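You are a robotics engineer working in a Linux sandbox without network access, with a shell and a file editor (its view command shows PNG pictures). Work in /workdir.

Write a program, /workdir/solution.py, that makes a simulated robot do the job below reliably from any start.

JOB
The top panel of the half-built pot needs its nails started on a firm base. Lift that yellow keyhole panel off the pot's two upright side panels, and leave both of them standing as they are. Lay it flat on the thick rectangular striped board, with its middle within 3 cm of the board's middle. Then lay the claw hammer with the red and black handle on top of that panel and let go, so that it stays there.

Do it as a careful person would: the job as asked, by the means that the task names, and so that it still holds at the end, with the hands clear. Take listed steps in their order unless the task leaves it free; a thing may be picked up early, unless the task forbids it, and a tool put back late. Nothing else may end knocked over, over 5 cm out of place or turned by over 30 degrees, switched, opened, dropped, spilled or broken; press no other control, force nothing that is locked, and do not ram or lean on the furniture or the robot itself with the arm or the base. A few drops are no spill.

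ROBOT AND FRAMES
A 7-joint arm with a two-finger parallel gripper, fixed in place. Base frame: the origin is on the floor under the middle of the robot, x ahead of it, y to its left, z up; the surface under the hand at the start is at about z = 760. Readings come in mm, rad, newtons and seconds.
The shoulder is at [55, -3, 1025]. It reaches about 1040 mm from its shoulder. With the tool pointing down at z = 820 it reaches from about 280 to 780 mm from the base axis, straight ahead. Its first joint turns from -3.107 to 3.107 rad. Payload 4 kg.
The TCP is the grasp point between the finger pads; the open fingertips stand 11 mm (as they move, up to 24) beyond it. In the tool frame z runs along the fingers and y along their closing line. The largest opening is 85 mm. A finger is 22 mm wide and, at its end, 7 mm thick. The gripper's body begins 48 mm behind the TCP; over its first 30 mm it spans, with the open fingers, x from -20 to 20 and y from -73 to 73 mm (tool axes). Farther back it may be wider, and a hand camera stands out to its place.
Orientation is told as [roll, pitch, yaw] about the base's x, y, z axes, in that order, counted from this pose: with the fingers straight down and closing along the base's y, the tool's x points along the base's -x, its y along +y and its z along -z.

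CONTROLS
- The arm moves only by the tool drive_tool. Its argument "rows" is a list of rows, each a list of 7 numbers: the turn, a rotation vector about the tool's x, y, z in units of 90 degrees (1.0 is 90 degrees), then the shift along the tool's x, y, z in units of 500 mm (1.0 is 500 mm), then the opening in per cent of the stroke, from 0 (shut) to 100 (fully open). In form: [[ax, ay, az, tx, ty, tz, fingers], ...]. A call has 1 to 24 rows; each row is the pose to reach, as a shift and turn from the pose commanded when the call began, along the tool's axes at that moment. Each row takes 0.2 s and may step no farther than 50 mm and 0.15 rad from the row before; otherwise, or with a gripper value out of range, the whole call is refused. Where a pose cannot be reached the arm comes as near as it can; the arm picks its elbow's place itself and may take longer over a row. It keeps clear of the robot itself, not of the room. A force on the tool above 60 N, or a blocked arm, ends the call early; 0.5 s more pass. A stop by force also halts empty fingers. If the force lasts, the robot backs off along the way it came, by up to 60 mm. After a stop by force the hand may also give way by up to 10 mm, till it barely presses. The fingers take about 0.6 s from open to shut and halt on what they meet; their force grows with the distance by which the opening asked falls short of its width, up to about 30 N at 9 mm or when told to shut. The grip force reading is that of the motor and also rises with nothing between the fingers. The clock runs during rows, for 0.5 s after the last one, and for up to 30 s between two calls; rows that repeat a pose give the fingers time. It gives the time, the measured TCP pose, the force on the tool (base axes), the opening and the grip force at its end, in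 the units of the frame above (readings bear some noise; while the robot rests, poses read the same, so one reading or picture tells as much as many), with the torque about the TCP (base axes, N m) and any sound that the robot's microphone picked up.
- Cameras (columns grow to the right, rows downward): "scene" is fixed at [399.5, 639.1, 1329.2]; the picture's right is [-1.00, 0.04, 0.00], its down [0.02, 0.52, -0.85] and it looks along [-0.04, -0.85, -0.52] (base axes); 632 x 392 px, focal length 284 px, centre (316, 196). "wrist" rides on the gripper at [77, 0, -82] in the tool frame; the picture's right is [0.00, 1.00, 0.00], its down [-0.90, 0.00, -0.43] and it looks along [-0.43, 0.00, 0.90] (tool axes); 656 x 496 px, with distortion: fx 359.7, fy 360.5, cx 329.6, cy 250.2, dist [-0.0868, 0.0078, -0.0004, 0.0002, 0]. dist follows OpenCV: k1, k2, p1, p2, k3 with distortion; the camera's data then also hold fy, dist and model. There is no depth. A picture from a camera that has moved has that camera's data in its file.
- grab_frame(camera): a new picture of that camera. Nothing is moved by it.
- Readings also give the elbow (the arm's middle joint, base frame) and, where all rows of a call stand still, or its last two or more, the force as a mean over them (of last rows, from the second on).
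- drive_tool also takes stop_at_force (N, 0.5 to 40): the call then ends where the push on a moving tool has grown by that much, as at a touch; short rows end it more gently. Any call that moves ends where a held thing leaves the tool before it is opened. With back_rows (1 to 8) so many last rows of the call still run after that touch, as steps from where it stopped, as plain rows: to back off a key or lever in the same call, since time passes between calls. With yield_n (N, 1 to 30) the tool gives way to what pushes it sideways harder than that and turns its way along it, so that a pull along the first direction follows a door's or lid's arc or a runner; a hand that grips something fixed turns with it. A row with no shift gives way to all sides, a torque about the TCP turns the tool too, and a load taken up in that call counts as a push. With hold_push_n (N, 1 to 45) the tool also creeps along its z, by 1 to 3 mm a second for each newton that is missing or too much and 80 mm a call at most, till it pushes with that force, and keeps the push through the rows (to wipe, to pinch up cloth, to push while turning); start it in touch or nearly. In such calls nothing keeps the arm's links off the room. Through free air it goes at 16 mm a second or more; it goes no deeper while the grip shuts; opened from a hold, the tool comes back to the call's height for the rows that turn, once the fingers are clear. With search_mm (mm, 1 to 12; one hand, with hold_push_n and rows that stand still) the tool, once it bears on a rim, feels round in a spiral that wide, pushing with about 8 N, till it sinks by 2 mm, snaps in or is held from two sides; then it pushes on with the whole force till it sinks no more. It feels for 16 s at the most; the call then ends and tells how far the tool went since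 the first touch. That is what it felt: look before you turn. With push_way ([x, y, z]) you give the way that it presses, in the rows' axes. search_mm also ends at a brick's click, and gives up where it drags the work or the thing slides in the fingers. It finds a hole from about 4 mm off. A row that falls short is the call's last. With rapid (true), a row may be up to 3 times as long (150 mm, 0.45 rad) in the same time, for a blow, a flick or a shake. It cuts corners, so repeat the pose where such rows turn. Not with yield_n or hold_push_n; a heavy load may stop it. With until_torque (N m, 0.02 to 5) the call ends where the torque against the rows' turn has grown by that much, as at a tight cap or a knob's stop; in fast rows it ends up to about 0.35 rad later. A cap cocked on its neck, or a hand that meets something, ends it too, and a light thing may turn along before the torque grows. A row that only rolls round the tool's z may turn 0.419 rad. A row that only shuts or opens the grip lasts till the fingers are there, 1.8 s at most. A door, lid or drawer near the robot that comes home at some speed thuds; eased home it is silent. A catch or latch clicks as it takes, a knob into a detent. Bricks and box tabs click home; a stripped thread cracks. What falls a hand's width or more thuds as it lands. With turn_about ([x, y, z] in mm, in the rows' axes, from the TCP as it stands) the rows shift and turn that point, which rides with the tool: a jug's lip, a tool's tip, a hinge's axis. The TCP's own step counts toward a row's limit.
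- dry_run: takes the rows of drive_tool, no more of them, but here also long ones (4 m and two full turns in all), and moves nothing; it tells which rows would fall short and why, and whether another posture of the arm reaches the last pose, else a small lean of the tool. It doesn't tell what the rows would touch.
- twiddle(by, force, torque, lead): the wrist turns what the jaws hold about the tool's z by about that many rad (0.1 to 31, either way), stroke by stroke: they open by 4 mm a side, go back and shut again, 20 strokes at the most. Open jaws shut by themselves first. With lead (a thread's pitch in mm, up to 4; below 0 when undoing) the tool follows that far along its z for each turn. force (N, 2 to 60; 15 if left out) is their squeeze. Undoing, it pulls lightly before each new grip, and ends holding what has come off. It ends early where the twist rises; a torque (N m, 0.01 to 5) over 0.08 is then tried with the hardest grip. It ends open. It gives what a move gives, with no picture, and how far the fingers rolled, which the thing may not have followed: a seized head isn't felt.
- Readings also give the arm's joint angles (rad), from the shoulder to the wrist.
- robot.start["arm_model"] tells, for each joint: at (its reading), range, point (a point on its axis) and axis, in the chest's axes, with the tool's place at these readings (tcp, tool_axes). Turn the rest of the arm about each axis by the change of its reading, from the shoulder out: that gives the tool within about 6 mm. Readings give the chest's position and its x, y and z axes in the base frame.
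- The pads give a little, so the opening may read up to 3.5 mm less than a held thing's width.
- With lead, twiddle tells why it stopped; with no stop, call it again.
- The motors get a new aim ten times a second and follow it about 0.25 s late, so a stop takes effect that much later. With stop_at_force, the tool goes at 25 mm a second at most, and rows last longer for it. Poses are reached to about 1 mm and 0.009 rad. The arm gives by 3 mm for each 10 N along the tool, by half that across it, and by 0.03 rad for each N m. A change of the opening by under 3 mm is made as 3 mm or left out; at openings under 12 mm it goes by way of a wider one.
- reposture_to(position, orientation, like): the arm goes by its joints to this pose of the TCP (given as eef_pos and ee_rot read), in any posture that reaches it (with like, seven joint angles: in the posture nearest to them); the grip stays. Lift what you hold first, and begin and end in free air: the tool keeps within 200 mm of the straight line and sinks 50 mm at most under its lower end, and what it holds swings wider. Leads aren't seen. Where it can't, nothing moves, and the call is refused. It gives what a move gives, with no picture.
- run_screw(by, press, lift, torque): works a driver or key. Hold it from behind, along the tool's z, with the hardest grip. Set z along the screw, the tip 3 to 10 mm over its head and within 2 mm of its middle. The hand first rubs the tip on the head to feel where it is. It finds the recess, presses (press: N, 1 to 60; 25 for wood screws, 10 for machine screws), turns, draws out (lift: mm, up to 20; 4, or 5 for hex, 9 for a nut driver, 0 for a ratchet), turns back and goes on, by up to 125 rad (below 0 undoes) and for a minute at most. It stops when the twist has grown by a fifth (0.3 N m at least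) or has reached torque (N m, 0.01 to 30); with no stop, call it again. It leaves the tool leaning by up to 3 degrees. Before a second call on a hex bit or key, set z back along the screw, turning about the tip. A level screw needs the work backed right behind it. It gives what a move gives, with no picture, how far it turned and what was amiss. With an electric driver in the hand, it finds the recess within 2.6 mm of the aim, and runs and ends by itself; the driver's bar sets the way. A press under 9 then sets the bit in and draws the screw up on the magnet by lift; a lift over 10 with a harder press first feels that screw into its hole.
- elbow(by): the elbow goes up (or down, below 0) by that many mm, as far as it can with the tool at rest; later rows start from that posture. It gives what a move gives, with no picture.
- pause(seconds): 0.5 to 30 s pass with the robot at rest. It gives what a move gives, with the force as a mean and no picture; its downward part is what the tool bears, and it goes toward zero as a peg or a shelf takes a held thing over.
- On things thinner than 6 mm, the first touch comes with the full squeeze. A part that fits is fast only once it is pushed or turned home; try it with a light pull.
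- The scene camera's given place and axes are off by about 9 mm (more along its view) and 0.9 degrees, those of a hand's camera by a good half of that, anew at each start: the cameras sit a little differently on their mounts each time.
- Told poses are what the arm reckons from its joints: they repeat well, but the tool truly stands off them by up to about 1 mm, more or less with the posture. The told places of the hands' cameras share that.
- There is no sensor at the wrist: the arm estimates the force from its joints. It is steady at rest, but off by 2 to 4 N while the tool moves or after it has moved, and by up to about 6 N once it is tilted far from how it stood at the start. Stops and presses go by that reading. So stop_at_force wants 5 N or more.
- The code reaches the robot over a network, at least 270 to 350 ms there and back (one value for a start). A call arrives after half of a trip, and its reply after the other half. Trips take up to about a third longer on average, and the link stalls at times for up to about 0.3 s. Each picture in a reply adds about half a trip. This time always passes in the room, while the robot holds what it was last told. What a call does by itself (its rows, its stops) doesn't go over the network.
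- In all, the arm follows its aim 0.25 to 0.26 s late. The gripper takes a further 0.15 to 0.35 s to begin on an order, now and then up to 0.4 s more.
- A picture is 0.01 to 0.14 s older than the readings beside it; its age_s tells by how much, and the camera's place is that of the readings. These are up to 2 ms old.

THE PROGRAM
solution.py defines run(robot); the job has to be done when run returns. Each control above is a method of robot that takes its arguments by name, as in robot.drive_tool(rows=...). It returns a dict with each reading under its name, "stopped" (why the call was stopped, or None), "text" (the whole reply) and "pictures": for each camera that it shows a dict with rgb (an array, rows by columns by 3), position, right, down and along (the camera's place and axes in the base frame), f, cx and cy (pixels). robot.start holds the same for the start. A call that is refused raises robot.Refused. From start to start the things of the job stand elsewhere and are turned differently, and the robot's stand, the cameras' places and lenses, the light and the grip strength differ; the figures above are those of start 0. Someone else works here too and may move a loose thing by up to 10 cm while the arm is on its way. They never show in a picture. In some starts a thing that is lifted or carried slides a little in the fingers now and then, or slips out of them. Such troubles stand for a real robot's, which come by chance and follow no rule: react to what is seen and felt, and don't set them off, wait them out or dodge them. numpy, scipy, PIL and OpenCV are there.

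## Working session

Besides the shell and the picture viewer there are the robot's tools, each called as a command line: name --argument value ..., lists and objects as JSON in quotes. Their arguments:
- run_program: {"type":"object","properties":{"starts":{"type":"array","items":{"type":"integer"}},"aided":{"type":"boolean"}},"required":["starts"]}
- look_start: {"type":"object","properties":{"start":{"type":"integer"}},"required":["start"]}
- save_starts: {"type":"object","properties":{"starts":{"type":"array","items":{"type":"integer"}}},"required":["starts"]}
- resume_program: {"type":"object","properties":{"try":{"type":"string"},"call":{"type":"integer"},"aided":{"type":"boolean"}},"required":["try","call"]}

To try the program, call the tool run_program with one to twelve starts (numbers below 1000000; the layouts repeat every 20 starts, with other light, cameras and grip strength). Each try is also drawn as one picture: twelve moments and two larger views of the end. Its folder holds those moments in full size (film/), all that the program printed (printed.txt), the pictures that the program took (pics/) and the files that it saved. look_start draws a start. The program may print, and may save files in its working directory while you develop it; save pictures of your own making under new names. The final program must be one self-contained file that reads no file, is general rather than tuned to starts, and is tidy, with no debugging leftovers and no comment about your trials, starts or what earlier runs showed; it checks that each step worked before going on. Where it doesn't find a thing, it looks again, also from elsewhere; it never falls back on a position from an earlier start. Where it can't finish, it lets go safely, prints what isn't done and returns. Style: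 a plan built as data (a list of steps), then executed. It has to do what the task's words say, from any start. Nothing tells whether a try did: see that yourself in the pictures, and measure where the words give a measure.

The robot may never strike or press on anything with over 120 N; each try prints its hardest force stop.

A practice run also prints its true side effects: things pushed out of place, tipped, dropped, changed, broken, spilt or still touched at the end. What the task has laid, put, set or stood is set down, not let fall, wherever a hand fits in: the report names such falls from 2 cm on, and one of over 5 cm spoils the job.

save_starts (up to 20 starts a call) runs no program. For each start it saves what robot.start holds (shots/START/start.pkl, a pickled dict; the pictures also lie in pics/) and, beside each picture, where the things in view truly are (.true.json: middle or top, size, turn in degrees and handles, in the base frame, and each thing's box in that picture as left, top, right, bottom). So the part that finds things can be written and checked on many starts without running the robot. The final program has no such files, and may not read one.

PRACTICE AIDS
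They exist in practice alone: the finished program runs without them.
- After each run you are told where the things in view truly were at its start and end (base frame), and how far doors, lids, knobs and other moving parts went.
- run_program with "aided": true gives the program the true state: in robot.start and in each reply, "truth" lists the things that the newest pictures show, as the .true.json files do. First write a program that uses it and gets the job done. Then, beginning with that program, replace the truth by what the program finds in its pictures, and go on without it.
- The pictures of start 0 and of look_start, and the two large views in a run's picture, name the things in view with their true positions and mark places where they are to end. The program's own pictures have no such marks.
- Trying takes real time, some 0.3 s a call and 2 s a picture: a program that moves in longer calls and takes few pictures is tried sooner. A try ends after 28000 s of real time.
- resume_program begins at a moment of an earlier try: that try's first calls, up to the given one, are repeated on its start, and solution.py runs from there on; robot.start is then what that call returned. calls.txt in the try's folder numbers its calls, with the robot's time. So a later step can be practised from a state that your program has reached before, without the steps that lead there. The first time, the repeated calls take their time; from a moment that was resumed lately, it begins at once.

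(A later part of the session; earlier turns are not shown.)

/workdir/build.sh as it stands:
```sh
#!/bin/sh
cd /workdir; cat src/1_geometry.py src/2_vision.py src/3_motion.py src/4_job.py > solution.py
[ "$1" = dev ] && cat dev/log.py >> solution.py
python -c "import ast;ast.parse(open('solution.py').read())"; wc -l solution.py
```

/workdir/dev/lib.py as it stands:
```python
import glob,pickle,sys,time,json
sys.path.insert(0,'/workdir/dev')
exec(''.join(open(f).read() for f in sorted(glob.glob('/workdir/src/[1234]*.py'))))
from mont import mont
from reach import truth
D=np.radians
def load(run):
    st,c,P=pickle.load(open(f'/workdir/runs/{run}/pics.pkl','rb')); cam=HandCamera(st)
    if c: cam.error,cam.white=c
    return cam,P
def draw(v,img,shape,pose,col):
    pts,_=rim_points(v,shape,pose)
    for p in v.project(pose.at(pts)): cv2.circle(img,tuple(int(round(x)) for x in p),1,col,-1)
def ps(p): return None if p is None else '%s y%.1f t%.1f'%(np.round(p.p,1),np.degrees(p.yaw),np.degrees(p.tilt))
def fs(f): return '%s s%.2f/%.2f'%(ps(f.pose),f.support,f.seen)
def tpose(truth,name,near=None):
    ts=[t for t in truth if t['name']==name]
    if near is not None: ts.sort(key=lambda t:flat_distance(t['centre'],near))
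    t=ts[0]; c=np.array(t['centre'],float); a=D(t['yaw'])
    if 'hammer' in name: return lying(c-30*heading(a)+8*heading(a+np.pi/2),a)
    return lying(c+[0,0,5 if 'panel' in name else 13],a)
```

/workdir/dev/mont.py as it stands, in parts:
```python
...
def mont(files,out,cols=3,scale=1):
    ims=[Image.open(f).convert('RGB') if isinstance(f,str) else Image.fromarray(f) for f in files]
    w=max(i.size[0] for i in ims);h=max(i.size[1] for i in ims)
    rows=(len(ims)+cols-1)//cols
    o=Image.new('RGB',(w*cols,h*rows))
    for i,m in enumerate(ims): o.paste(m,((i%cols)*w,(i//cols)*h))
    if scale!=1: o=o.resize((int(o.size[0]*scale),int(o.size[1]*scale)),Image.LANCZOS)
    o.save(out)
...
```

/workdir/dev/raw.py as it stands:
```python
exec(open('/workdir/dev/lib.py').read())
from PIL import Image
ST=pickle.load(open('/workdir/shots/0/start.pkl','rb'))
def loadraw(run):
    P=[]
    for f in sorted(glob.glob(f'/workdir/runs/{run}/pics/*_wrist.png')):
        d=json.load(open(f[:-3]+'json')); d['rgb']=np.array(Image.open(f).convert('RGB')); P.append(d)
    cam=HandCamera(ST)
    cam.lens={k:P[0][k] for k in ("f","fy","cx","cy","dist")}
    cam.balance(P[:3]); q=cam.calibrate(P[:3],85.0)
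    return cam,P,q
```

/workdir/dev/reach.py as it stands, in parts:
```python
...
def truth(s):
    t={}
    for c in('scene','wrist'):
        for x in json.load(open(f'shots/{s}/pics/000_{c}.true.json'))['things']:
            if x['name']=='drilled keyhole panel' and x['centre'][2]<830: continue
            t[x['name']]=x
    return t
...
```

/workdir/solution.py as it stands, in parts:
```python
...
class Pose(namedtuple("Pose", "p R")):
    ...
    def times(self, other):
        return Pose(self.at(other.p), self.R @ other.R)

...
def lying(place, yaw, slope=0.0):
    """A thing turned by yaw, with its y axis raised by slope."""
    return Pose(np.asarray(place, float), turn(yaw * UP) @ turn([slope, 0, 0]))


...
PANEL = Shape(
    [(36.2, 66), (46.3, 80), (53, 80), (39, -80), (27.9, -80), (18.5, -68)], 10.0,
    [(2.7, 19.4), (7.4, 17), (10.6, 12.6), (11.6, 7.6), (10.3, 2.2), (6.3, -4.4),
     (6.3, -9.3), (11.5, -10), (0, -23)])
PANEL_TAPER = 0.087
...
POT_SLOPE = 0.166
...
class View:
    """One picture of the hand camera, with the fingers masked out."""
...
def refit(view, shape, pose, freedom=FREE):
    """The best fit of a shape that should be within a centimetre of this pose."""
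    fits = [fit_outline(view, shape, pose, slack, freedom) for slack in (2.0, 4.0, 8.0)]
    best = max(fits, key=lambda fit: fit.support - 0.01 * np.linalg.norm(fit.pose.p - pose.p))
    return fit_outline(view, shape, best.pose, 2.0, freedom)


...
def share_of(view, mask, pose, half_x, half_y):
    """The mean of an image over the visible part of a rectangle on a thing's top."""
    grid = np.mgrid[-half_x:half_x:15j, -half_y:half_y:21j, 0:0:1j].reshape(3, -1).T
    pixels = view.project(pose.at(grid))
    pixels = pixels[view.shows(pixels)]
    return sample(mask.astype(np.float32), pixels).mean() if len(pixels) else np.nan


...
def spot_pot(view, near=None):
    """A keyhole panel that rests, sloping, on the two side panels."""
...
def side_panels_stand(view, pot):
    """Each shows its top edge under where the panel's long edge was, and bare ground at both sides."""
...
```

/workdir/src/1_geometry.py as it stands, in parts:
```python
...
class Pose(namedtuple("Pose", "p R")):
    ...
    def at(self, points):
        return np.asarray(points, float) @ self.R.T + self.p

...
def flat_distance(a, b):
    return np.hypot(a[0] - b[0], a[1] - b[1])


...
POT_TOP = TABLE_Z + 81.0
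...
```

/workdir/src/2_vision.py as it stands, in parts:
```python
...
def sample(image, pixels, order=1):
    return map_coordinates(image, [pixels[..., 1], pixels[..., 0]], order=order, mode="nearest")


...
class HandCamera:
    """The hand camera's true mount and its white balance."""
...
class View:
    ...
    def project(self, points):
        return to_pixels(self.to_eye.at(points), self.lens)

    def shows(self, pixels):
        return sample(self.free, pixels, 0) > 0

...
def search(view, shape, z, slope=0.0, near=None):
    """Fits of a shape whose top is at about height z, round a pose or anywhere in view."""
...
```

```bash
cd /workdir && cat > dev/t_227.py <<'EOF'
exec(open('/workdir/dev/raw.py').read())
import os; os.chdir('/workdir')
run='018_start227'
cam,P,q=loadraw(run)
v=View(P[3],cam,85.); pot=spot_pot(v,lying([862,-277,841],D(38),POT_SLOPE))
pot=refit(View(P[6],cam,47.),PANEL,pot).pose; print(ps(pot))
ims=[]
for p in P[-2:]:
    v=View(p,cam,85.); img=p['rgb'].copy()
    def wood(side, offset,depth=10):
        return share_of(v, v.wood, pot.times(lying([side * 41 + offset, 0, -depth], -side * PANEL_TAPER)), 2, 50)
    print(side_panels_stand(v,pot),' '.join('%.2f/%.2f/%.2f'%(min(wood(s,-14),wood(s,-14,81)),wood(s,0),min(wood(s,14),wood(s,14,81))) for s in(-1,1)))
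    m=img.copy(); m[v.wood]=(255,0,255)
    ims+= [img,m]
mont(ims,'/tmp/m.png',4,0.55)
EOF
python3 dev/t_227.py; ./build.sh; diff dev/solution_v021.py solution.py; awk 'length>105' solution.py | wc -l; python3 -m pyflakes solution.py 2>&1 | head
```

```text
[ 862.9 -277.9  841.9] y37.8 t9.1
False 0.00/0.75/0.00 0.00/0.54/0.00
True 0.00/1.00/0.00 0.00/1.00/0.00
1119 solution.py
359a360
> GLARE_WIDTH = 9.0
489,495c490,497
< def find_hammer(view, z):
<     """The hammer with its axis at height z: a red neck, red stripes and a red dot in a row."""
<     red = ((view.red > 0.2) & (view.free > 0)).astype(np.uint8)
<     count, _, stats, centres = cv2.connectedComponentsWithStats(red)
<     blobs = []
<     for k in range(1, count):
<         place = view.on_level(centres[k], z + HAMMER_SKIN) - HAMMER_SKIN * UP
---
> def red_patches(view, redness, z, smallest, largest):
>     """Places, at height z, of red patches of so many square mm; streaks of glare are bridged."""
>     size = int(GLARE_WIDTH * view.scale(view.on_level((330, 250), z))) | 1
>     disc = cv2.getStructuringElement(cv2.MORPH_ELLIPSE, (size, size))
>     mask = cv2.morphologyEx((view.red > redness) * view.free, cv2.MORPH_CLOSE, disc)
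>     _, _, stats, centres = cv2.connectedComponentsWithStats(mask)
>     for pixels, centre in zip(stats[1:, cv2.CC_STAT_AREA], centres[1:]):
>         place = view.on_level(centre, z)
497,511c499,517
<         area = stats[k, cv2.CC_STAT_AREA] / view.scale(place) ** 2 * abs(ray @ view.eye.R[:, 2])
<         blobs.append((centres[k], place, area))
<     best, best_score = None, 0.0
<     for _, neck, area in blobs:
<         if not 300 < area < 1300:
<             continue
<         for centre, _, dot_area in blobs:
<             way = view.on_level(centre, z + HAMMER_RADIUS) - neck
<             length = np.hypot(way[0], way[1])
<             if not (20 < dot_area < 220 and 0.85 < length / HAMMER_DOT < 1.17):
<                 continue
<             pose = lying(neck, azimuth(way))
<             score = hammer_score(view, pose, length / HAMMER_DOT)
<             if score > max(best_score, 0.6):
<                 best, best_score = (pose, length / HAMMER_DOT), score
---
>         if smallest < pixels / view.scale(place) ** 2 * abs(ray @ view.eye.R[:, 2]) < largest:
>             yield place
> 
> 
> def find_hammer(view, z):
>     """The hammer with its axis at height z: a red neck, red stripes and a red dot in a row.
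> 
>     Glare can leave no more of the dot than a faint ring.
>     """
>     dots = [dot for redness, smallest in ((0.2, 20), (0.07, 40))
>             for dot in red_patches(view, redness, z + HAMMER_RADIUS, smallest, 220)]
>     best, best_score = None, 0.6
>     for neck in red_patches(view, 0.2, z + HAMMER_SKIN, 300, 1300):
>         for dot in dots:
>             pose = lying(neck - HAMMER_SKIN * UP, azimuth(dot - neck))
>             scale = flat_distance(dot, neck) / HAMMER_DOT
>             score = hammer_score(view, pose, scale) if 0.85 < scale < 1.17 else 0.0
>             if score > best_score:
>                 best, best_score = (pose, scale), score
0
python3.13: No module named pyflakes
```

View /tmp/m.png

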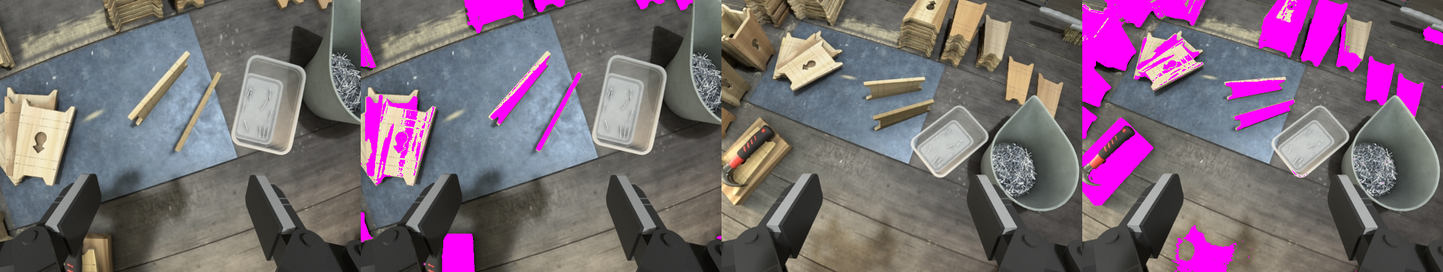

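```bash
cd /workdir && cat > dev/t_wood.py <<'EOF'
exec(open('/workdir/dev/raw.py').read())
import os; os.chdir('/workdir')
rows=[]
for d in sorted(sum((glob.glob(f'runs/{r}_start*') for r in sys.argv[1:]),[])):
    run=d[5:]; T=truth(int(run.split('start')[1])%20)
    if not os.path.exists(f'/tmp/cam_{run}.pkl'):
        cam,P,q=loadraw(run); pickle.dump((cam.lens,cam.error,cam.white),open(f'/tmp/cam_{run}.pkl','wb'))
    cam=HandCamera(ST); cam.lens,cam.error,cam.white=pickle.load(open(f'/tmp/cam_{run}.pkl','rb'))
    F=sorted(glob.glob(d+'/pics/*_wrist.png'))
    J=[json.load(open(f[:-3]+'json')) for f in F]
    def view(i):
        J[i]['rgb']=np.array(Image.open(F[i]).convert('RGB')); return View(J[i],cam,85.)
    pot=tpose([T['drilled keyhole panel']],'drilled keyhole panel'); pot=lying(pot.p,pot.yaw,POT_SLOPE)
    board=tpose([T['scrap board']],'scrap board')
    ip=next(i for i in range(1,len(J)) if J[i]['position'][2]<1235 and flat_distance(J[i]['position'],pot.p)<160)
    ib=next(i for i in range(1,len(J)) if J[i]['position'][2]<1235 and flat_distance(J[i]['position'],board.p)<100)
    v=view(ip); m=(v.yellow-4)/(v.light+1)
    a=share_of(v,m,pot.times(lying([0,45,0],0)),35,15); aw=share_of(v,v.wood,pot.times(lying([0,45,0],0)),35,15)
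    fit=search(v,PANEL,POT_TOP,POT_SLOPE,pot)[0]
    v=view(ib); m=(v.yellow-4)/(v.light+1)
    b=share_of(v,m,board,58,92); bw=share_of(v,v.wood,board,58,92)
    grid=np.mgrid[-150:150:31j,-150:150:31j,-25:-25:1j].reshape(3,-1).T; grid=grid[(abs(grid[:,0])>85)|(abs(grid[:,1])>120)]
    px=v.project(board.at(grid)); g=sample(m,px[v.shows(px)])
    rows.append((run,a,aw,fit.support,b,bw,np.median(g),np.percentile(g,85),cam.white.round(2)))
rows.sort(key=lambda r:r[1])
for r in rows[:6]+rows[-2:]: print(r[0],'panel %.2f w%.2f s%.2f board %.2f w%.2f bench %.2f/%.2f'%r[1:8],r[8])
rows.sort(key=lambda r:-r[6])
for r in rows[:4]: print(r[0],'panel %.2f w%.2f s%.2f board %.2f w%.2f bench %.2f/%.2f'%r[1:8],r[8])
print('min support',min(r[3] for r in rows),'min board',min(r[4] for r in rows),min(r[5] for r in rows))
EOF
python3 dev/t_wood.py 016 017 018 019 020 021
```

```text
020_start250 panel -0.07 w1.00 s0.91 board 0.21 w1.00 bench -0.03/-0.01 [1.03 1.01 0.96]
021_start241 panel 0.01 w0.97 s0.98 board 0.21 w1.00 bench -0.02/-0.01 [1.   1.03 0.97]
021_start249 panel 0.05 w0.99 s0.99 board 0.19 w1.00 bench -0.03/-0.02 [1.05 1.03 0.92]
020_start258 panel 0.05 w1.00 s0.99 board 0.23 w1.00 bench -0.04/-0.03 [0.99 1.03 0.98]
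017_start216 panel 0.05 w1.00 s1.00 board 0.22 w1.00 bench -0.04/-0.03 [1.03 1.01 0.96]
018_start227 panel 0.05 w1.00 s0.97 board 0.20 w1.00 bench -0.07/0.00 [1.09 1.02 0.9 ]
021_start247 panel 0.29 w1.00 s0.97 board 0.27 w1.00 bench -0.04/-0.02 [1.05 1.01 0.93]
020_start252 panel 0.30 w1.00 s0.92 board 0.25 w1.00 bench -0.03/-0.01 [1.   1.02 0.98]
021_start245 panel 0.24 w1.00 s0.96 board 0.28 w1.00 bench 0.00/0.07 [1.01 1.01 0.98]
016_start202 panel 0.21 w1.00 s1.00 board 0.26 w1.00 bench -0.02/-0.01 [1.04 0.99 0.97]
021_start241 panel 0.01 w0.97 s0.98 board 0.21 w1.00 bench -0.02/-0.01 [1.   1.03 0.97]
019_start232 panel 0.16 w1.00 s0.93 board 0.23 w1.00 bench -0.02/-0.01 [1.05 1.02 0.93]
min support 0.9107142857142857 min board 0.18755667 1.0
```

run_program --starts '[241,260,261,262,263,264,265,266,267,268,269]' --aided false

```text
start 241: the program ran to its end; ended at 189 s after 78 calls; force stops 0; side effects: none; picture: runs/022_start241/film.png
truly, at the start (base frame, mm): drilled keyhole panel middle [812.0, -227.0, 836.0], turned 38.0 degrees; scrap board middle [510.0, -35.0, 772.0], turned 22.0 degrees; claw hammer middle [593.0, -288.0, 773.0], turned -123.0 degrees; plain panel middle [841.0, -196.0, 798.0], turned 123.0 degrees; plain panel middle [776.0, -247.0, 798.0], turned 133.0 degrees; drill trigger middle [399.0, -529.0, 785.0], slid to -0.0 (shut 0.0, open 8.0); electric drill middle [410.0, -522.0, 784.0], turned -8.0 degrees; drill chuck middle [500.0, -594.0, 791.0], turned to -0.0 degrees (shut 0.0, open 360.0)
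truly, at the end (base frame, mm): drilled keyhole panel middle [511.0, -36.0, 790.0], turned -158.0 degrees; scrap board middle [510.0, -35.0, 772.0], turned 22.0 degrees; claw hammer middle [506.0, -47.0, 807.0], turned -70.0 degrees; plain panel middle [841.0, -196.0, 798.0], turned 123.0 degrees; plain panel middle [776.0, -247.0, 798.0], turned 133.0 degrees; rubber mat middle [828.0, -44.0, 761.0], turned -90.0 degrees; drilled keyhole panel middle [821.0, 61.0, 799.0], turned -118.0 degrees; nail middle [722.0, -341.0, 763.0], turned -3.0 degrees; clear tub middle [748.0, -378.0, 789.0], turned -121.0 degrees; nail middle [700.0, -365.0, 763.0], turned -15.0 degrees; nail middle [781.0, -371.0, 763.0], turned -13.0 degrees; nail middle [788.0, -370.0, 763.0], turned -55.0 degrees; drilled keyhole panel middle [843.0, 88.0, 793.0], turned -109.0 degrees; nail middle [697.0, -373.0, 763.0], turned -22.0 degrees; nail middle [691.0, -379.0, 763.0], turned -28.0 degrees; nail middle [750.0, -390.0, 763.0], turned -50.0 degrees
truly, parts that move: drill trigger slides from 0 (shut) to 8 (open) mm: -0 at the start, -0 to -0 on the way, -0 at the end; drill chuck turns from 0 (shut) to 360 (open) degrees: -0 at the start, -0 to -0 on the way, -0 at the end; pliers handle turns from 0 (shut) to 30 (open) degrees: 0 at the start, 0 to 0 on the way, 0 at the end
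Done: the panel lies on the board, the hammer on the panel, and the side panels stand.

start 260: the program ran to its end; ended at 173 s after 73 calls; force stops 0; side effects: none; picture: runs/022_start260/film.png
truly, at the start (base frame, mm): drilled keyhole panel middle [812.0, -177.0, 836.0], turned 38.0 degrees; scrap board middle [468.0, 134.0, 772.0], turned -94.0 degrees; claw hammer middle [593.0, -238.0, 773.0], turned -123.0 degrees; plain panel middle [841.0, -146.0, 798.0], turned 123.0 degrees; plain panel middle [776.0, -197.0, 798.0], turned 133.0 degrees; drill trigger middle [399.0, -479.0, 785.0], slid to -0.0 (shut 0.0, open 8.0); electric drill middle [410.0, -472.0, 784.0], turned -8.0 degrees; drill chuck middle [500.0, -544.0, 791.0], turned to -0.0 degrees (shut 0.0, open 360.0)
truly, at the end (base frame, mm): drilled keyhole panel middle [467.0, 134.0, 790.0], turned 86.0 degrees; scrap board middle [468.0, 134.0, 772.0], turned -94.0 degrees; claw hammer middle [478.0, 127.0, 807.0], turned -5.0 degrees; plain panel middle [841.0, -146.0, 798.0], turned 123.0 degrees; plain panel middle [776.0, -197.0, 798.0], turned 133.0 degrees; clear tub middle [748.0, -328.0, 789.0], turned -121.0 degrees; nail middle [722.0, -291.0, 763.0], turned -3.0 degrees; nail middle [762.0, -299.0, 763.0], turned -32.0 degrees; nail middle [700.0, -315.0, 763.0], turned -15.0 degrees; nail middle [781.0, -321.0, 763.0], turned -13.0 degrees; nail middle [788.0, -320.0, 763.0], turned -55.0 degrees; nail middle [697.0, -323.0, 763.0], turned -22.0 degrees; nail middle [691.0, -329.0, 763.0], turned -28.0 degrees; nail middle [750.0, -340.0, 763.0], turned -50.0 degrees; rubber mat middle [828.0, 6.0, 761.0], turned -90.0 degrees; nail middle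 [725.0, -347.0, 763.0], turned -34.0 degrees
truly, parts that move: drill trigger slides from 0 (shut) to 8 (open) mm: -0 at the start, -0 to -0 on the way, -0 at the end; drill chuck turns from 0 (shut) to 360 (open) degrees: -0 at the start, -0 to -0 on the way, -0 at the end; tool drawer slides from 0 (shut) to 300 (open) mm: 0 at the start, 0 to 0 on the way, 0 at the end
Done: the panel lies on the board, the hammer on the panel, and the side panels stand.

start 261: the program ran to its end; ended at 183 s after 75 calls; force stops 0; side effects: none; picture: runs/022_start261/film.png
truly, at the start (base frame, mm): drilled keyhole panel middle [812.0, -227.0, 836.0], turned 38.0 degrees; scrap board middle [510.0, -35.0, 772.0], turned 22.0 degrees; claw hammer middle [593.0, -288.0, 773.0], turned -123.0 degrees; plain panel middle [841.0, -196.0, 798.0], turned 123.0 degrees; plain panel middle [776.0, -247.0, 798.0], turned 133.0 degrees; clear tub middle [748.0, -378.0, 789.0], turned -121.0 degrees; rubber mat middle [828.0, -44.0, 761.0], turned -90.0 degrees
truly, at the end (base frame, mm): drilled keyhole panel middle [511.0, -36.0, 790.0], turned -158.0 degrees; scrap board middle [510.0, -35.0, 772.0], turned 22.0 degrees; claw hammer middle [507.0, -47.0, 807.0], turned -69.0 degrees; plain panel middle [841.0, -196.0, 798.0], turned 123.0 degrees; plain panel middle [776.0, -247.0, 798.0], turned 133.0 degrees; clear tub middle [748.0, -378.0, 789.0], turned -121.0 degrees; nail middle [722.0, -341.0, 763.0], turned -3.0 degrees; nail middle [762.0, -349.0, 763.0], turned -32.0 degrees; nail middle [700.0, -365.0, 763.0], turned -15.0 degrees; nail middle [781.0, -371.0, 763.0], turned -13.0 degrees; nail middle [788.0, -370.0, 763.0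], turned -55.0 degrees; nail middle [697.0, -373.0, 763.0], turned -22.0 degrees; nail middle [691.0, -379.0, 763.0], turned -28.0 degrees; nail middle [750.0, -390.0, 763.0], turned -50.0 degrees; rubber mat middle [828.0, -44.0, 761.0], turned -90.0 degrees; nail middle [725.0, -397.0, 763.0], turned -34.0 degrees
truly, parts that move: drill chuck turns from 0 (shut) to 360 (open) degrees: -0 at the start, -0 to -0 on the way, -0 at the end; drill trigger slides from 0 (shut) to 8 (open) mm: -0 at the start, -0 to -0 on the way, -0 at the end
Done: the panel lies on the board, the hammer on the panel, and the side panels stand.

start 262: the program ran to its end; ended at 188 s after 79 calls; force stops 0; side effects: none; picture: runs/022_start262/film.png
truly, at the start (base frame, mm): drilled keyhole panel middle [812.0, -177.0, 836.0], turned 38.0 degrees; scrap board middle [455.0, 35.0, 772.0], turned 114.0 degrees; claw hammer middle [593.0, -238.0, 773.0], turned -123.0 degrees; plain panel middle [841.0, -146.0, 798.0], turned 123.0 degrees; plain panel middle [776.0, -197.0, 798.0], turned 133.0 degrees; wooden pot middle [572.0, 303.0, 841.0], turned -88.0 degrees; wooden pot middle [673.0, 318.0, 842.0], turned -89.0 degrees; wooden pot middle [664.0, 422.0, 841.0], turned -88.0 degrees; wooden pot middle [810.0, 314.0, 841.0], turned -86.0 degrees; drilled keyhole panel middle [821.0, 111.0, 799.0], turned -118.0 degrees
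truly, at the end (base frame, mm): drilled keyhole panel middle [455.0, 35.0, 790.0], turned 114.0 degrees; scrap board middle [455.0, 35.0, 772.0], turned 114.0 degrees; claw hammer middle [469.0, 33.0, 807.0], turned 22.0 degrees; plain panel middle [841.0, -146.0, 798.0], turned 123.0 degrees; plain panel middle [776.0, -197.0, 798.0], turned 133.0 degrees; clear tub middle [748.0, -328.0, 789.0], turned -121.0 degrees; nail middle [722.0, -291.0, 763.0], turned -3.0 degrees; nail middle [762.0, -299.0, 763.0], turned -32.0 degrees; nail middle [700.0, -315.0, 763.0], turned -15.0 degrees; nail middle [781.0, -321.0, 763.0], turned -13.0 degrees; nail middle [788.0, -320.0, 763.0], turned -55.0 degrees; nail middle [697.0, -323.0, 763.0], turned -22.0 degrees; nail middle [691.0, -329.0, 763.0], turned -28.0 degrees; nail middle [750.0, -340.0, 763.0], turned -50.0 degrees; nail middle [725.0, -347.0, 763.0], turned -34.0 degrees; rubber mat middle [828.0, 6.0, 761.0], turned -90.0 degrees
truly, parts that move: drill trigger slides from 0 (shut) to 8 (open) mm: -0 at the start, -0 to -0 on the way, -0 at the end
Done: the panel lies on the board, the hammer on the panel, and the side panels stand.

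start 263: the program ran to its end; ended at 176 s after 74 calls; force stops 0; side effects: none; picture: runs/022_start263/film.png
truly, at the start (base frame, mm): drilled keyhole panel middle [862.0, -127.0, 836.0], turned 38.0 degrees; scrap board middle [579.0, 54.0, 772.0], turned 163.0 degrees; claw hammer middle [643.0, -188.0, 773.0], turned -123.0 degrees; plain panel middle [891.0, -96.0, 798.0], turned 123.0 degrees; plain panel middle [826.0, -147.0, 798.0], turned 133.0 degrees; wooden pot middle [622.0, 353.0, 841.0], turned -88.0 degrees
truly, at the end (base frame, mm): drilled keyhole panel middle [579.0, 55.0, 790.0], turned 164.0 degrees; scrap board middle [579.0, 54.0, 772.0], turned 163.0 degrees; claw hammer middle [568.0, 46.0, 807.0], turned -107.0 degrees; plain panel middle [891.0, -96.0, 798.0], turned 123.0 degrees; plain panel middle [826.0, -147.0, 798.0], turned 133.0 degrees; clear tub middle [798.0, -278.0, 789.0], turned -121.0 degrees; nail middle [772.0, -241.0, 763.0], turned -3.0 degrees; nail middle [812.0, -248.0, 763.0], turned -32.0 degrees; nail middle [750.0, -265.0, 763.0], turned -15.0 degrees; nail middle [747.0, -273.0, 763.0], turned -22.0 degrees; nail middle [742.0, -279.0, 763.0], turned -28.0 degrees; nail middle [831.0, -271.0, 763.0], turned -13.0 degrees; nail middle [838.0, -270.0, 763.0], turned -55.0 degrees; nail middle [800.0, -290.0, 763.0], turned -50.0 degrees; nail middle [775.0, -297.0, 763.0], turned -34.0 degrees; rubber mat middle [878.0, 57.0, 761.0], turned -90.0 degrees
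truly, parts that move: drill trigger slides from 0 (shut) to 8 (open) mm: -0 at the start, -0 to -0 on the way, -0 at the end; drill chuck turns from 0 (shut) to 360 (open) degrees: -0 at the start, -0 to -0 on the way, -0 at the end
Done: the panel lies on the board, the hammer on the panel, and the side panels stand.

start 264: the program ran to its end; ended at 169 s after 72 calls; force stops 0; side effects: none; picture: runs/022_start264/film.png
truly, at the start (base frame, mm): drilled keyhole panel middle [862.0, 23.0, 836.0], turned 38.0 degrees; scrap board middle [569.0, 188.0, 772.0], turned -70.0 degrees; claw hammer middle [643.0, -38.0, 773.0], turned -123.0 degrees; plain panel middle [891.0, 54.0, 798.0], turned 123.0 degrees; plain panel middle [826.0, 3.0, 798.0], turned 133.0 degrees; drill trigger middle [449.0, -279.0, 785.0], slid to -0.0 (shut 0.0, open 8.0); electric drill middle [460.0, -272.0, 784.0], turned -8.0 degrees; drill chuck middle [550.0, -344.0, 791.0], turned to -0.0 degrees (shut 0.0, open 360.0); clear tub middle [798.0, -128.0, 789.0], turned -121.0 degrees; nail middle [800.0, -140.0, 763.0], turned -50.0 degrees; nail jug middle [822.0, -297.0, 822.0], turned 11.0 degrees; pliers handle middle [574.0, -439.0, 767.0], turned to 0.0 degrees (shut 0.0, open 30.0)
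truly, at the end (base frame, mm): drilled keyhole panel middle [569.0, 188.0, 790.0], turned 110.0 degrees; scrap board middle [569.0, 188.0, 772.0], turned -70.0 degrees; claw hammer middle [582.0, 187.0, 807.0], turned 20.0 degrees; plain panel middle [891.0, 54.0, 798.0], turned 123.0 degrees; plain panel middle [826.0, 3.0, 798.0], turned 133.0 degrees; clear tub middle [798.0, -128.0, 789.0], turned -121.0 degrees; nail middle [772.0, -91.0, 763.0], turned -3.0 degrees; nail middle [812.0, -99.0, 763.0], turned -32.0 degrees; nail middle [750.0, -115.0, 763.0], turned -15.0 degrees; nail middle [831.0, -121.0, 763.0], turned -13.0 degrees; nail middle [747.0, -123.0, 763.0], turned -22.0 degrees; nail middle [838.0, -120.0, 763.0], turned -55.0 degrees; nail middle [741.0, -129.0, 763.0], turned -28.0 degrees; nail middle [800.0, -140.0, 763.0], turned -50.0 degrees; nail middle [775.0, -147.0, 763.0], turned -34.0 degrees; nail middle [818.0, -161.0, 763.0], turned -20.0 degrees
truly, parts that move: drill trigger slides from 0 (shut) to 8 (open) mm: -0 at the start, -0 to -0 on the way, -0 at the end; drill chuck turns from 0 (shut) to 360 (open) degrees: -0 at the start, -0 to -0 on the way, -0 at the end; pliers handle turns from 0 (shut) to 30 (open) degrees: 0 at the start, 0 to 0 on the way, 0 at the end; tool drawer slides from 0 (shut) to 300 (open) mm: 0 at the start, 0 to 0 on the way, 0 at the end
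Done: the panel lies on the board, the hammer on the panel, and the side panels stand.

start 265: the program ran to its end; ended at 170 s after 74 calls; force stops 0; side effects: none; picture: runs/022_start265/film.png
truly, at the start (base frame, mm): drilled keyhole panel middle [812.0, -177.0, 836.0], turned 38.0 degrees; scrap board middle [448.0, 100.0, 772.0], turned 104.0 degrees; claw hammer middle [593.0, -238.0, 773.0], turned -123.0 degrees; plain panel middle [841.0, -146.0, 798.0], turned 123.0 degrees; plain panel middle [776.0, -197.0, 798.0], turned 133.0 degrees
truly, at the end (base frame, mm): drilled keyhole panel middle [450.0, 100.0, 790.0], turned 104.0 degrees; scrap board middle [448.0, 100.0, 772.0], turned 104.0 degrees; claw hammer middle [462.0, 97.0, 807.0], turned 13.0 degrees; plain panel middle [841.0, -146.0, 798.0], turned 123.0 degrees; plain panel middle [776.0, -197.0, 798.0], turned 133.0 degrees; clear tub middle [748.0, -328.0, 789.0], turned -121.0 degrees; nail middle [722.0, -291.0, 763.0], turned -3.0 degrees; nail middle [762.0, -299.0, 763.0], turned -32.0 degrees; nail middle [700.0, -315.0, 763.0], turned -15.0 degrees; nail middle [781.0, -321.0, 763.0], turned -13.0 degrees; nail middle [788.0, -320.0, 763.0], turned -55.0 degrees; nail middle [697.0, -323.0, 763.0], turned -22.0 degrees; nail middle [691.0, -329.0, 763.0], turned -28.0 degrees; nail middle [750.0, -340.0, 763.0], turned -50.0 degrees; nail middle [725.0, -347.0, 763.0], turned -34.0 degrees; rubber mat middle [828.0, 6.0, 761.0], turned -90.0 degrees
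truly, parts that move: drill chuck turns from 0 (shut) to 360 (open) degrees: -0 at the start, -0 to -0 on the way, -0 at the end; drill trigger slides from 0 (shut) to 8 (open) mm: -0 at the start, -0 to -0 on the way, -0 at the end
Done: the panel lies on the board, the hammer on the panel, and the side panels stand.

start 266: the program ran to its end; ended at 165 s after 72 calls; force stops 0; side effects: none; picture: runs/022_start266/film.png
truly, at the start (base frame, mm): drilled keyhole panel middle [862.0, -227.0, 836.0], turned 38.0 degrees; scrap board middle [598.0, -106.0, 772.0], turned 91.0 degrees; claw hammer middle [643.0, -288.0, 773.0], turned -123.0 degrees; plain panel middle [891.0, -196.0, 798.0], turned 123.0 degrees; plain panel middle [826.0, -247.0, 798.0], turned 133.0 degrees
truly, at the end (base frame, mm): drilled keyhole panel middle [598.0, -106.0, 790.0], turned 91.0 degrees; scrap board middle [598.0, -106.0, 772.0], turned 91.0 degrees; claw hammer middle [610.0, -114.0, 807.0], turned -1.0 degrees; plain panel middle [891.0, -196.0, 798.0], turned 123.0 degrees; plain panel middle [826.0, -247.0, 798.0], turned 133.0 degrees; clear tub middle [798.0, -378.0, 789.0], turned -121.0 degrees; nail middle [772.0, -341.0, 763.0], turned -3.0 degrees; nail middle [812.0, -349.0, 763.0], turned -32.0 degrees; nail middle [750.0, -365.0, 763.0], turned -15.0 degrees; nail middle [747.0, -373.0, 763.0], turned -22.0 degrees; nail middle [741.0, -379.0, 763.0], turned -28.0 degrees; nail middle [831.0, -371.0, 763.0], turned -13.0 degrees; nail middle [838.0, -370.0, 763.0], turned -55.0 degrees; rubber mat middle [878.0, -44.0, 761.0], turned -90.0 degrees; nail middle [800.0, -390.0, 763.0], turned -50.0 degrees; nail middle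 [775.0, -397.0, 763.0], turned -34.0 degrees
truly, parts that move: drill chuck turns from 0 (shut) to 360 (open) degrees: -0 at the start, -0 to -0 on the way, -0 at the end; drill trigger slides from 0 (shut) to 8 (open) mm: -0 at the start, -0 to -0 on the way, -0 at the end
Done: the panel lies on the board, the hammer on the panel, and the side panels stand.

start 267: the program ran to its end; ended at 168 s after 72 calls; force stops 0; side effects: none; picture: runs/022_start267/film.png
truly, at the start (base frame, mm): drilled keyhole panel middle [862.0, -277.0, 836.0], turned 38.0 degrees; scrap board middle [568.0, 45.0, 772.0], turned 72.0 degrees; claw hammer middle [643.0, -338.0, 773.0], turned -123.0 degrees; plain panel middle [891.0, -246.0, 798.0], turned 123.0 degrees; plain panel middle [826.0, -297.0, 798.0], turned 133.0 degrees
truly, at the end (base frame, mm): drilled keyhole panel middle [568.0, 44.0, 790.0], turned 73.0 degrees; scrap board middle [568.0, 45.0, 772.0], turned 72.0 degrees; claw hammer middle [575.0, 33.0, 807.0], turned -19.0 degrees; plain panel middle [891.0, -246.0, 798.0], turned 123.0 degrees; plain panel middle [826.0, -297.0, 798.0], turned 133.0 degrees; nail middle [772.0, -391.0, 763.0], turned -3.0 degrees; clear tub middle [798.0, -428.0, 789.0], turned -121.0 degrees; nail middle [812.0, -399.0, 763.0], turned -32.0 degrees; nail middle [750.0, -415.0, 763.0], turned -15.0 degrees; nail middle [747.0, -423.0, 763.0], turned -22.0 degrees; nail middle [741.0, -429.0, 763.0], turned -28.0 degrees; nail middle [831.0, -421.0, 763.0], turned -13.0 degrees; rubber mat middle [878.0, -94.0, 761.0], turned -90.0 degrees; nail middle [838.0, -420.0, 763.0], turned -55.0 degrees; nail middle [800.0, -440.0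, 763.0], turned -50.0 degrees; nail middle [775.0, -447.0, 763.0], turned -34.0 degrees
truly, parts that move: drill trigger slides from 0 (shut) to 8 (open) mm: -0 at the start, -0 to -0 on the way, -0 at the end; drill chuck turns from 0 (shut) to 360 (open) degrees: -0 at the start, -0 to -0 on the way, -0 at the end
Done: the panel lies on the board, the hammer on the panel, and the side panels stand.

start 268: the program ran to its end; ended at 176 s after 72 calls; force stops 0; side effects: none; picture: runs/022_start268/film.png
truly, at the start (base frame, mm): drilled keyhole panel middle [812.0, -327.0, 836.0], turned 38.0 degrees; scrap board middle [501.0, -171.0, 772.0], turned 115.0 degrees; claw hammer middle [593.0, -388.0, 773.0], turned -123.0 degrees; plain panel middle [841.0, -296.0, 798.0], turned 123.0 degrees; plain panel middle [776.0, -347.0, 798.0], turned 133.0 degrees; wooden pot middle [572.0, 153.0, 841.0], turned -88.0 degrees; wooden pot middle [673.0, 168.0, 842.0], turned -89.0 degrees
truly, at the end (base frame, mm): drilled keyhole panel middle [501.0, -171.0, 790.0], turned 115.0 degrees; scrap board middle [501.0, -171.0, 772.0], turned 115.0 degrees; claw hammer middle [487.0, -169.0, 807.0], turned -156.0 degrees; plain panel middle [841.0, -296.0, 798.0], turned 123.0 degrees; plain panel middle [776.0, -347.0, 798.0], turned 133.0 degrees; nail middle [722.0, -441.0, 763.0], turned -3.0 degrees; clear tub middle [748.0, -478.0, 789.0], turned -121.0 degrees; nail middle [762.0, -449.0, 763.0], turned -32.0 degrees; rubber mat middle [828.0, -144.0, 761.0], turned -90.0 degrees; nail middle [700.0, -465.0, 763.0], turned -15.0 degrees; nail middle [697.0, -473.0, 763.0], turned -22.0 degrees; nail middle [691.0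, -479.0, 763.0], turned -28.0 degrees; nail middle [781.0, -471.0, 763.0], turned -13.0 degrees; nail middle [788.0, -470.0, 763.0], turned -55.0 degrees; nail middle [750.0, -490.0, 763.0], turned -50.0 degrees; nail middle [725.0, -497.0, 763.0], turned -34.0 degrees
truly, parts that move: drill trigger slides from 0 (shut) to 8 (open) mm: -0 at the start, -0 to -0 on the way, -0 at the end; drill chuck turns from 0 (shut) to 360 (open) degrees: -0 at the start, -0 to -0 on the way, -0 at the end
Done: the panel lies on the board, the hammer on the panel, and the side panels stand.

start 269: the program ran to its end; ended at 176 s after 74 calls; force stops 0; side effects: none; picture: runs/022_start269/film.png
truly, at the start (base frame, mm): drilled keyhole panel middle [862.0, -127.0, 836.0], turned 38.0 degrees; scrap board middle [485.0, 16.0, 772.0], turned 80.0 degrees; claw hammer middle [643.0, -188.0, 773.0], turned -123.0 degrees; plain panel middle [891.0, -96.0, 798.0], turned 123.0 degrees; plain panel middle [826.0, -147.0, 798.0], turned 133.0 degrees; drill trigger middle [449.0, -429.0, 785.0], slid to -0.0 (shut 0.0, open 8.0); electric drill middle [460.0, -422.0, 784.0], turned -8.0 degrees; drill chuck middle [550.0, -494.0, 791.0], turned to -0.0 degrees (shut 0.0, open 360.0)
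truly, at the end (base frame, mm): drilled keyhole panel middle [485.0, 16.0, 790.0], turned 110.0 degrees; scrap board middle [485.0, 16.0, 772.0], turned 80.0 degrees; claw hammer middle [499.0, 13.0, 807.0], turned 18.0 degrees; plain panel middle [891.0, -96.0, 798.0], turned 123.0 degrees; plain panel middle [826.0, -147.0, 798.0], turned 133.0 degrees; clear tub middle [798.0, -278.0, 789.0], turned -121.0 degrees; nail middle [772.0, -241.0, 763.0], turned -3.0 degrees; nail middle [812.0, -249.0, 763.0], turned -32.0 degrees; nail middle [750.0, -265.0, 763.0], turned -15.0 degrees; nail middle [747.0, -273.0, 763.0], turned -22.0 degrees; nail middle [741.0, -279.0, 763.0], turned -28.0 degrees; nail middle [831.0, -271.0, 763.0], turned -13.0 degrees; nail middle [838.0, -270.0, 763.0], turned -55.0 degrees; nail middle [800.0, -290.0, 763.0], turned -50.0 degrees; nail middle [775.0, -297.0, 763.0], turned -34.0 degrees; nail middle [818.0, -311.0, 763.0], turned -20.0 degrees
truly, parts that move: drill trigger slides from 0 (shut) to 8 (open) mm: -0 at the start, -0 to -0 on the way, -0 at the end; drill chuck turns from 0 (shut) to 360 (open) degrees: -0 at the start, -0 to -0 on the way, -0 at the end; tool drawer slides from 0 (shut) to 300 (open) mm: 0 at the start, 0 to 0 on the way, 0 at the end
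Done: the panel lies on the board, the hammer on the panel, and the side panels stand.
```

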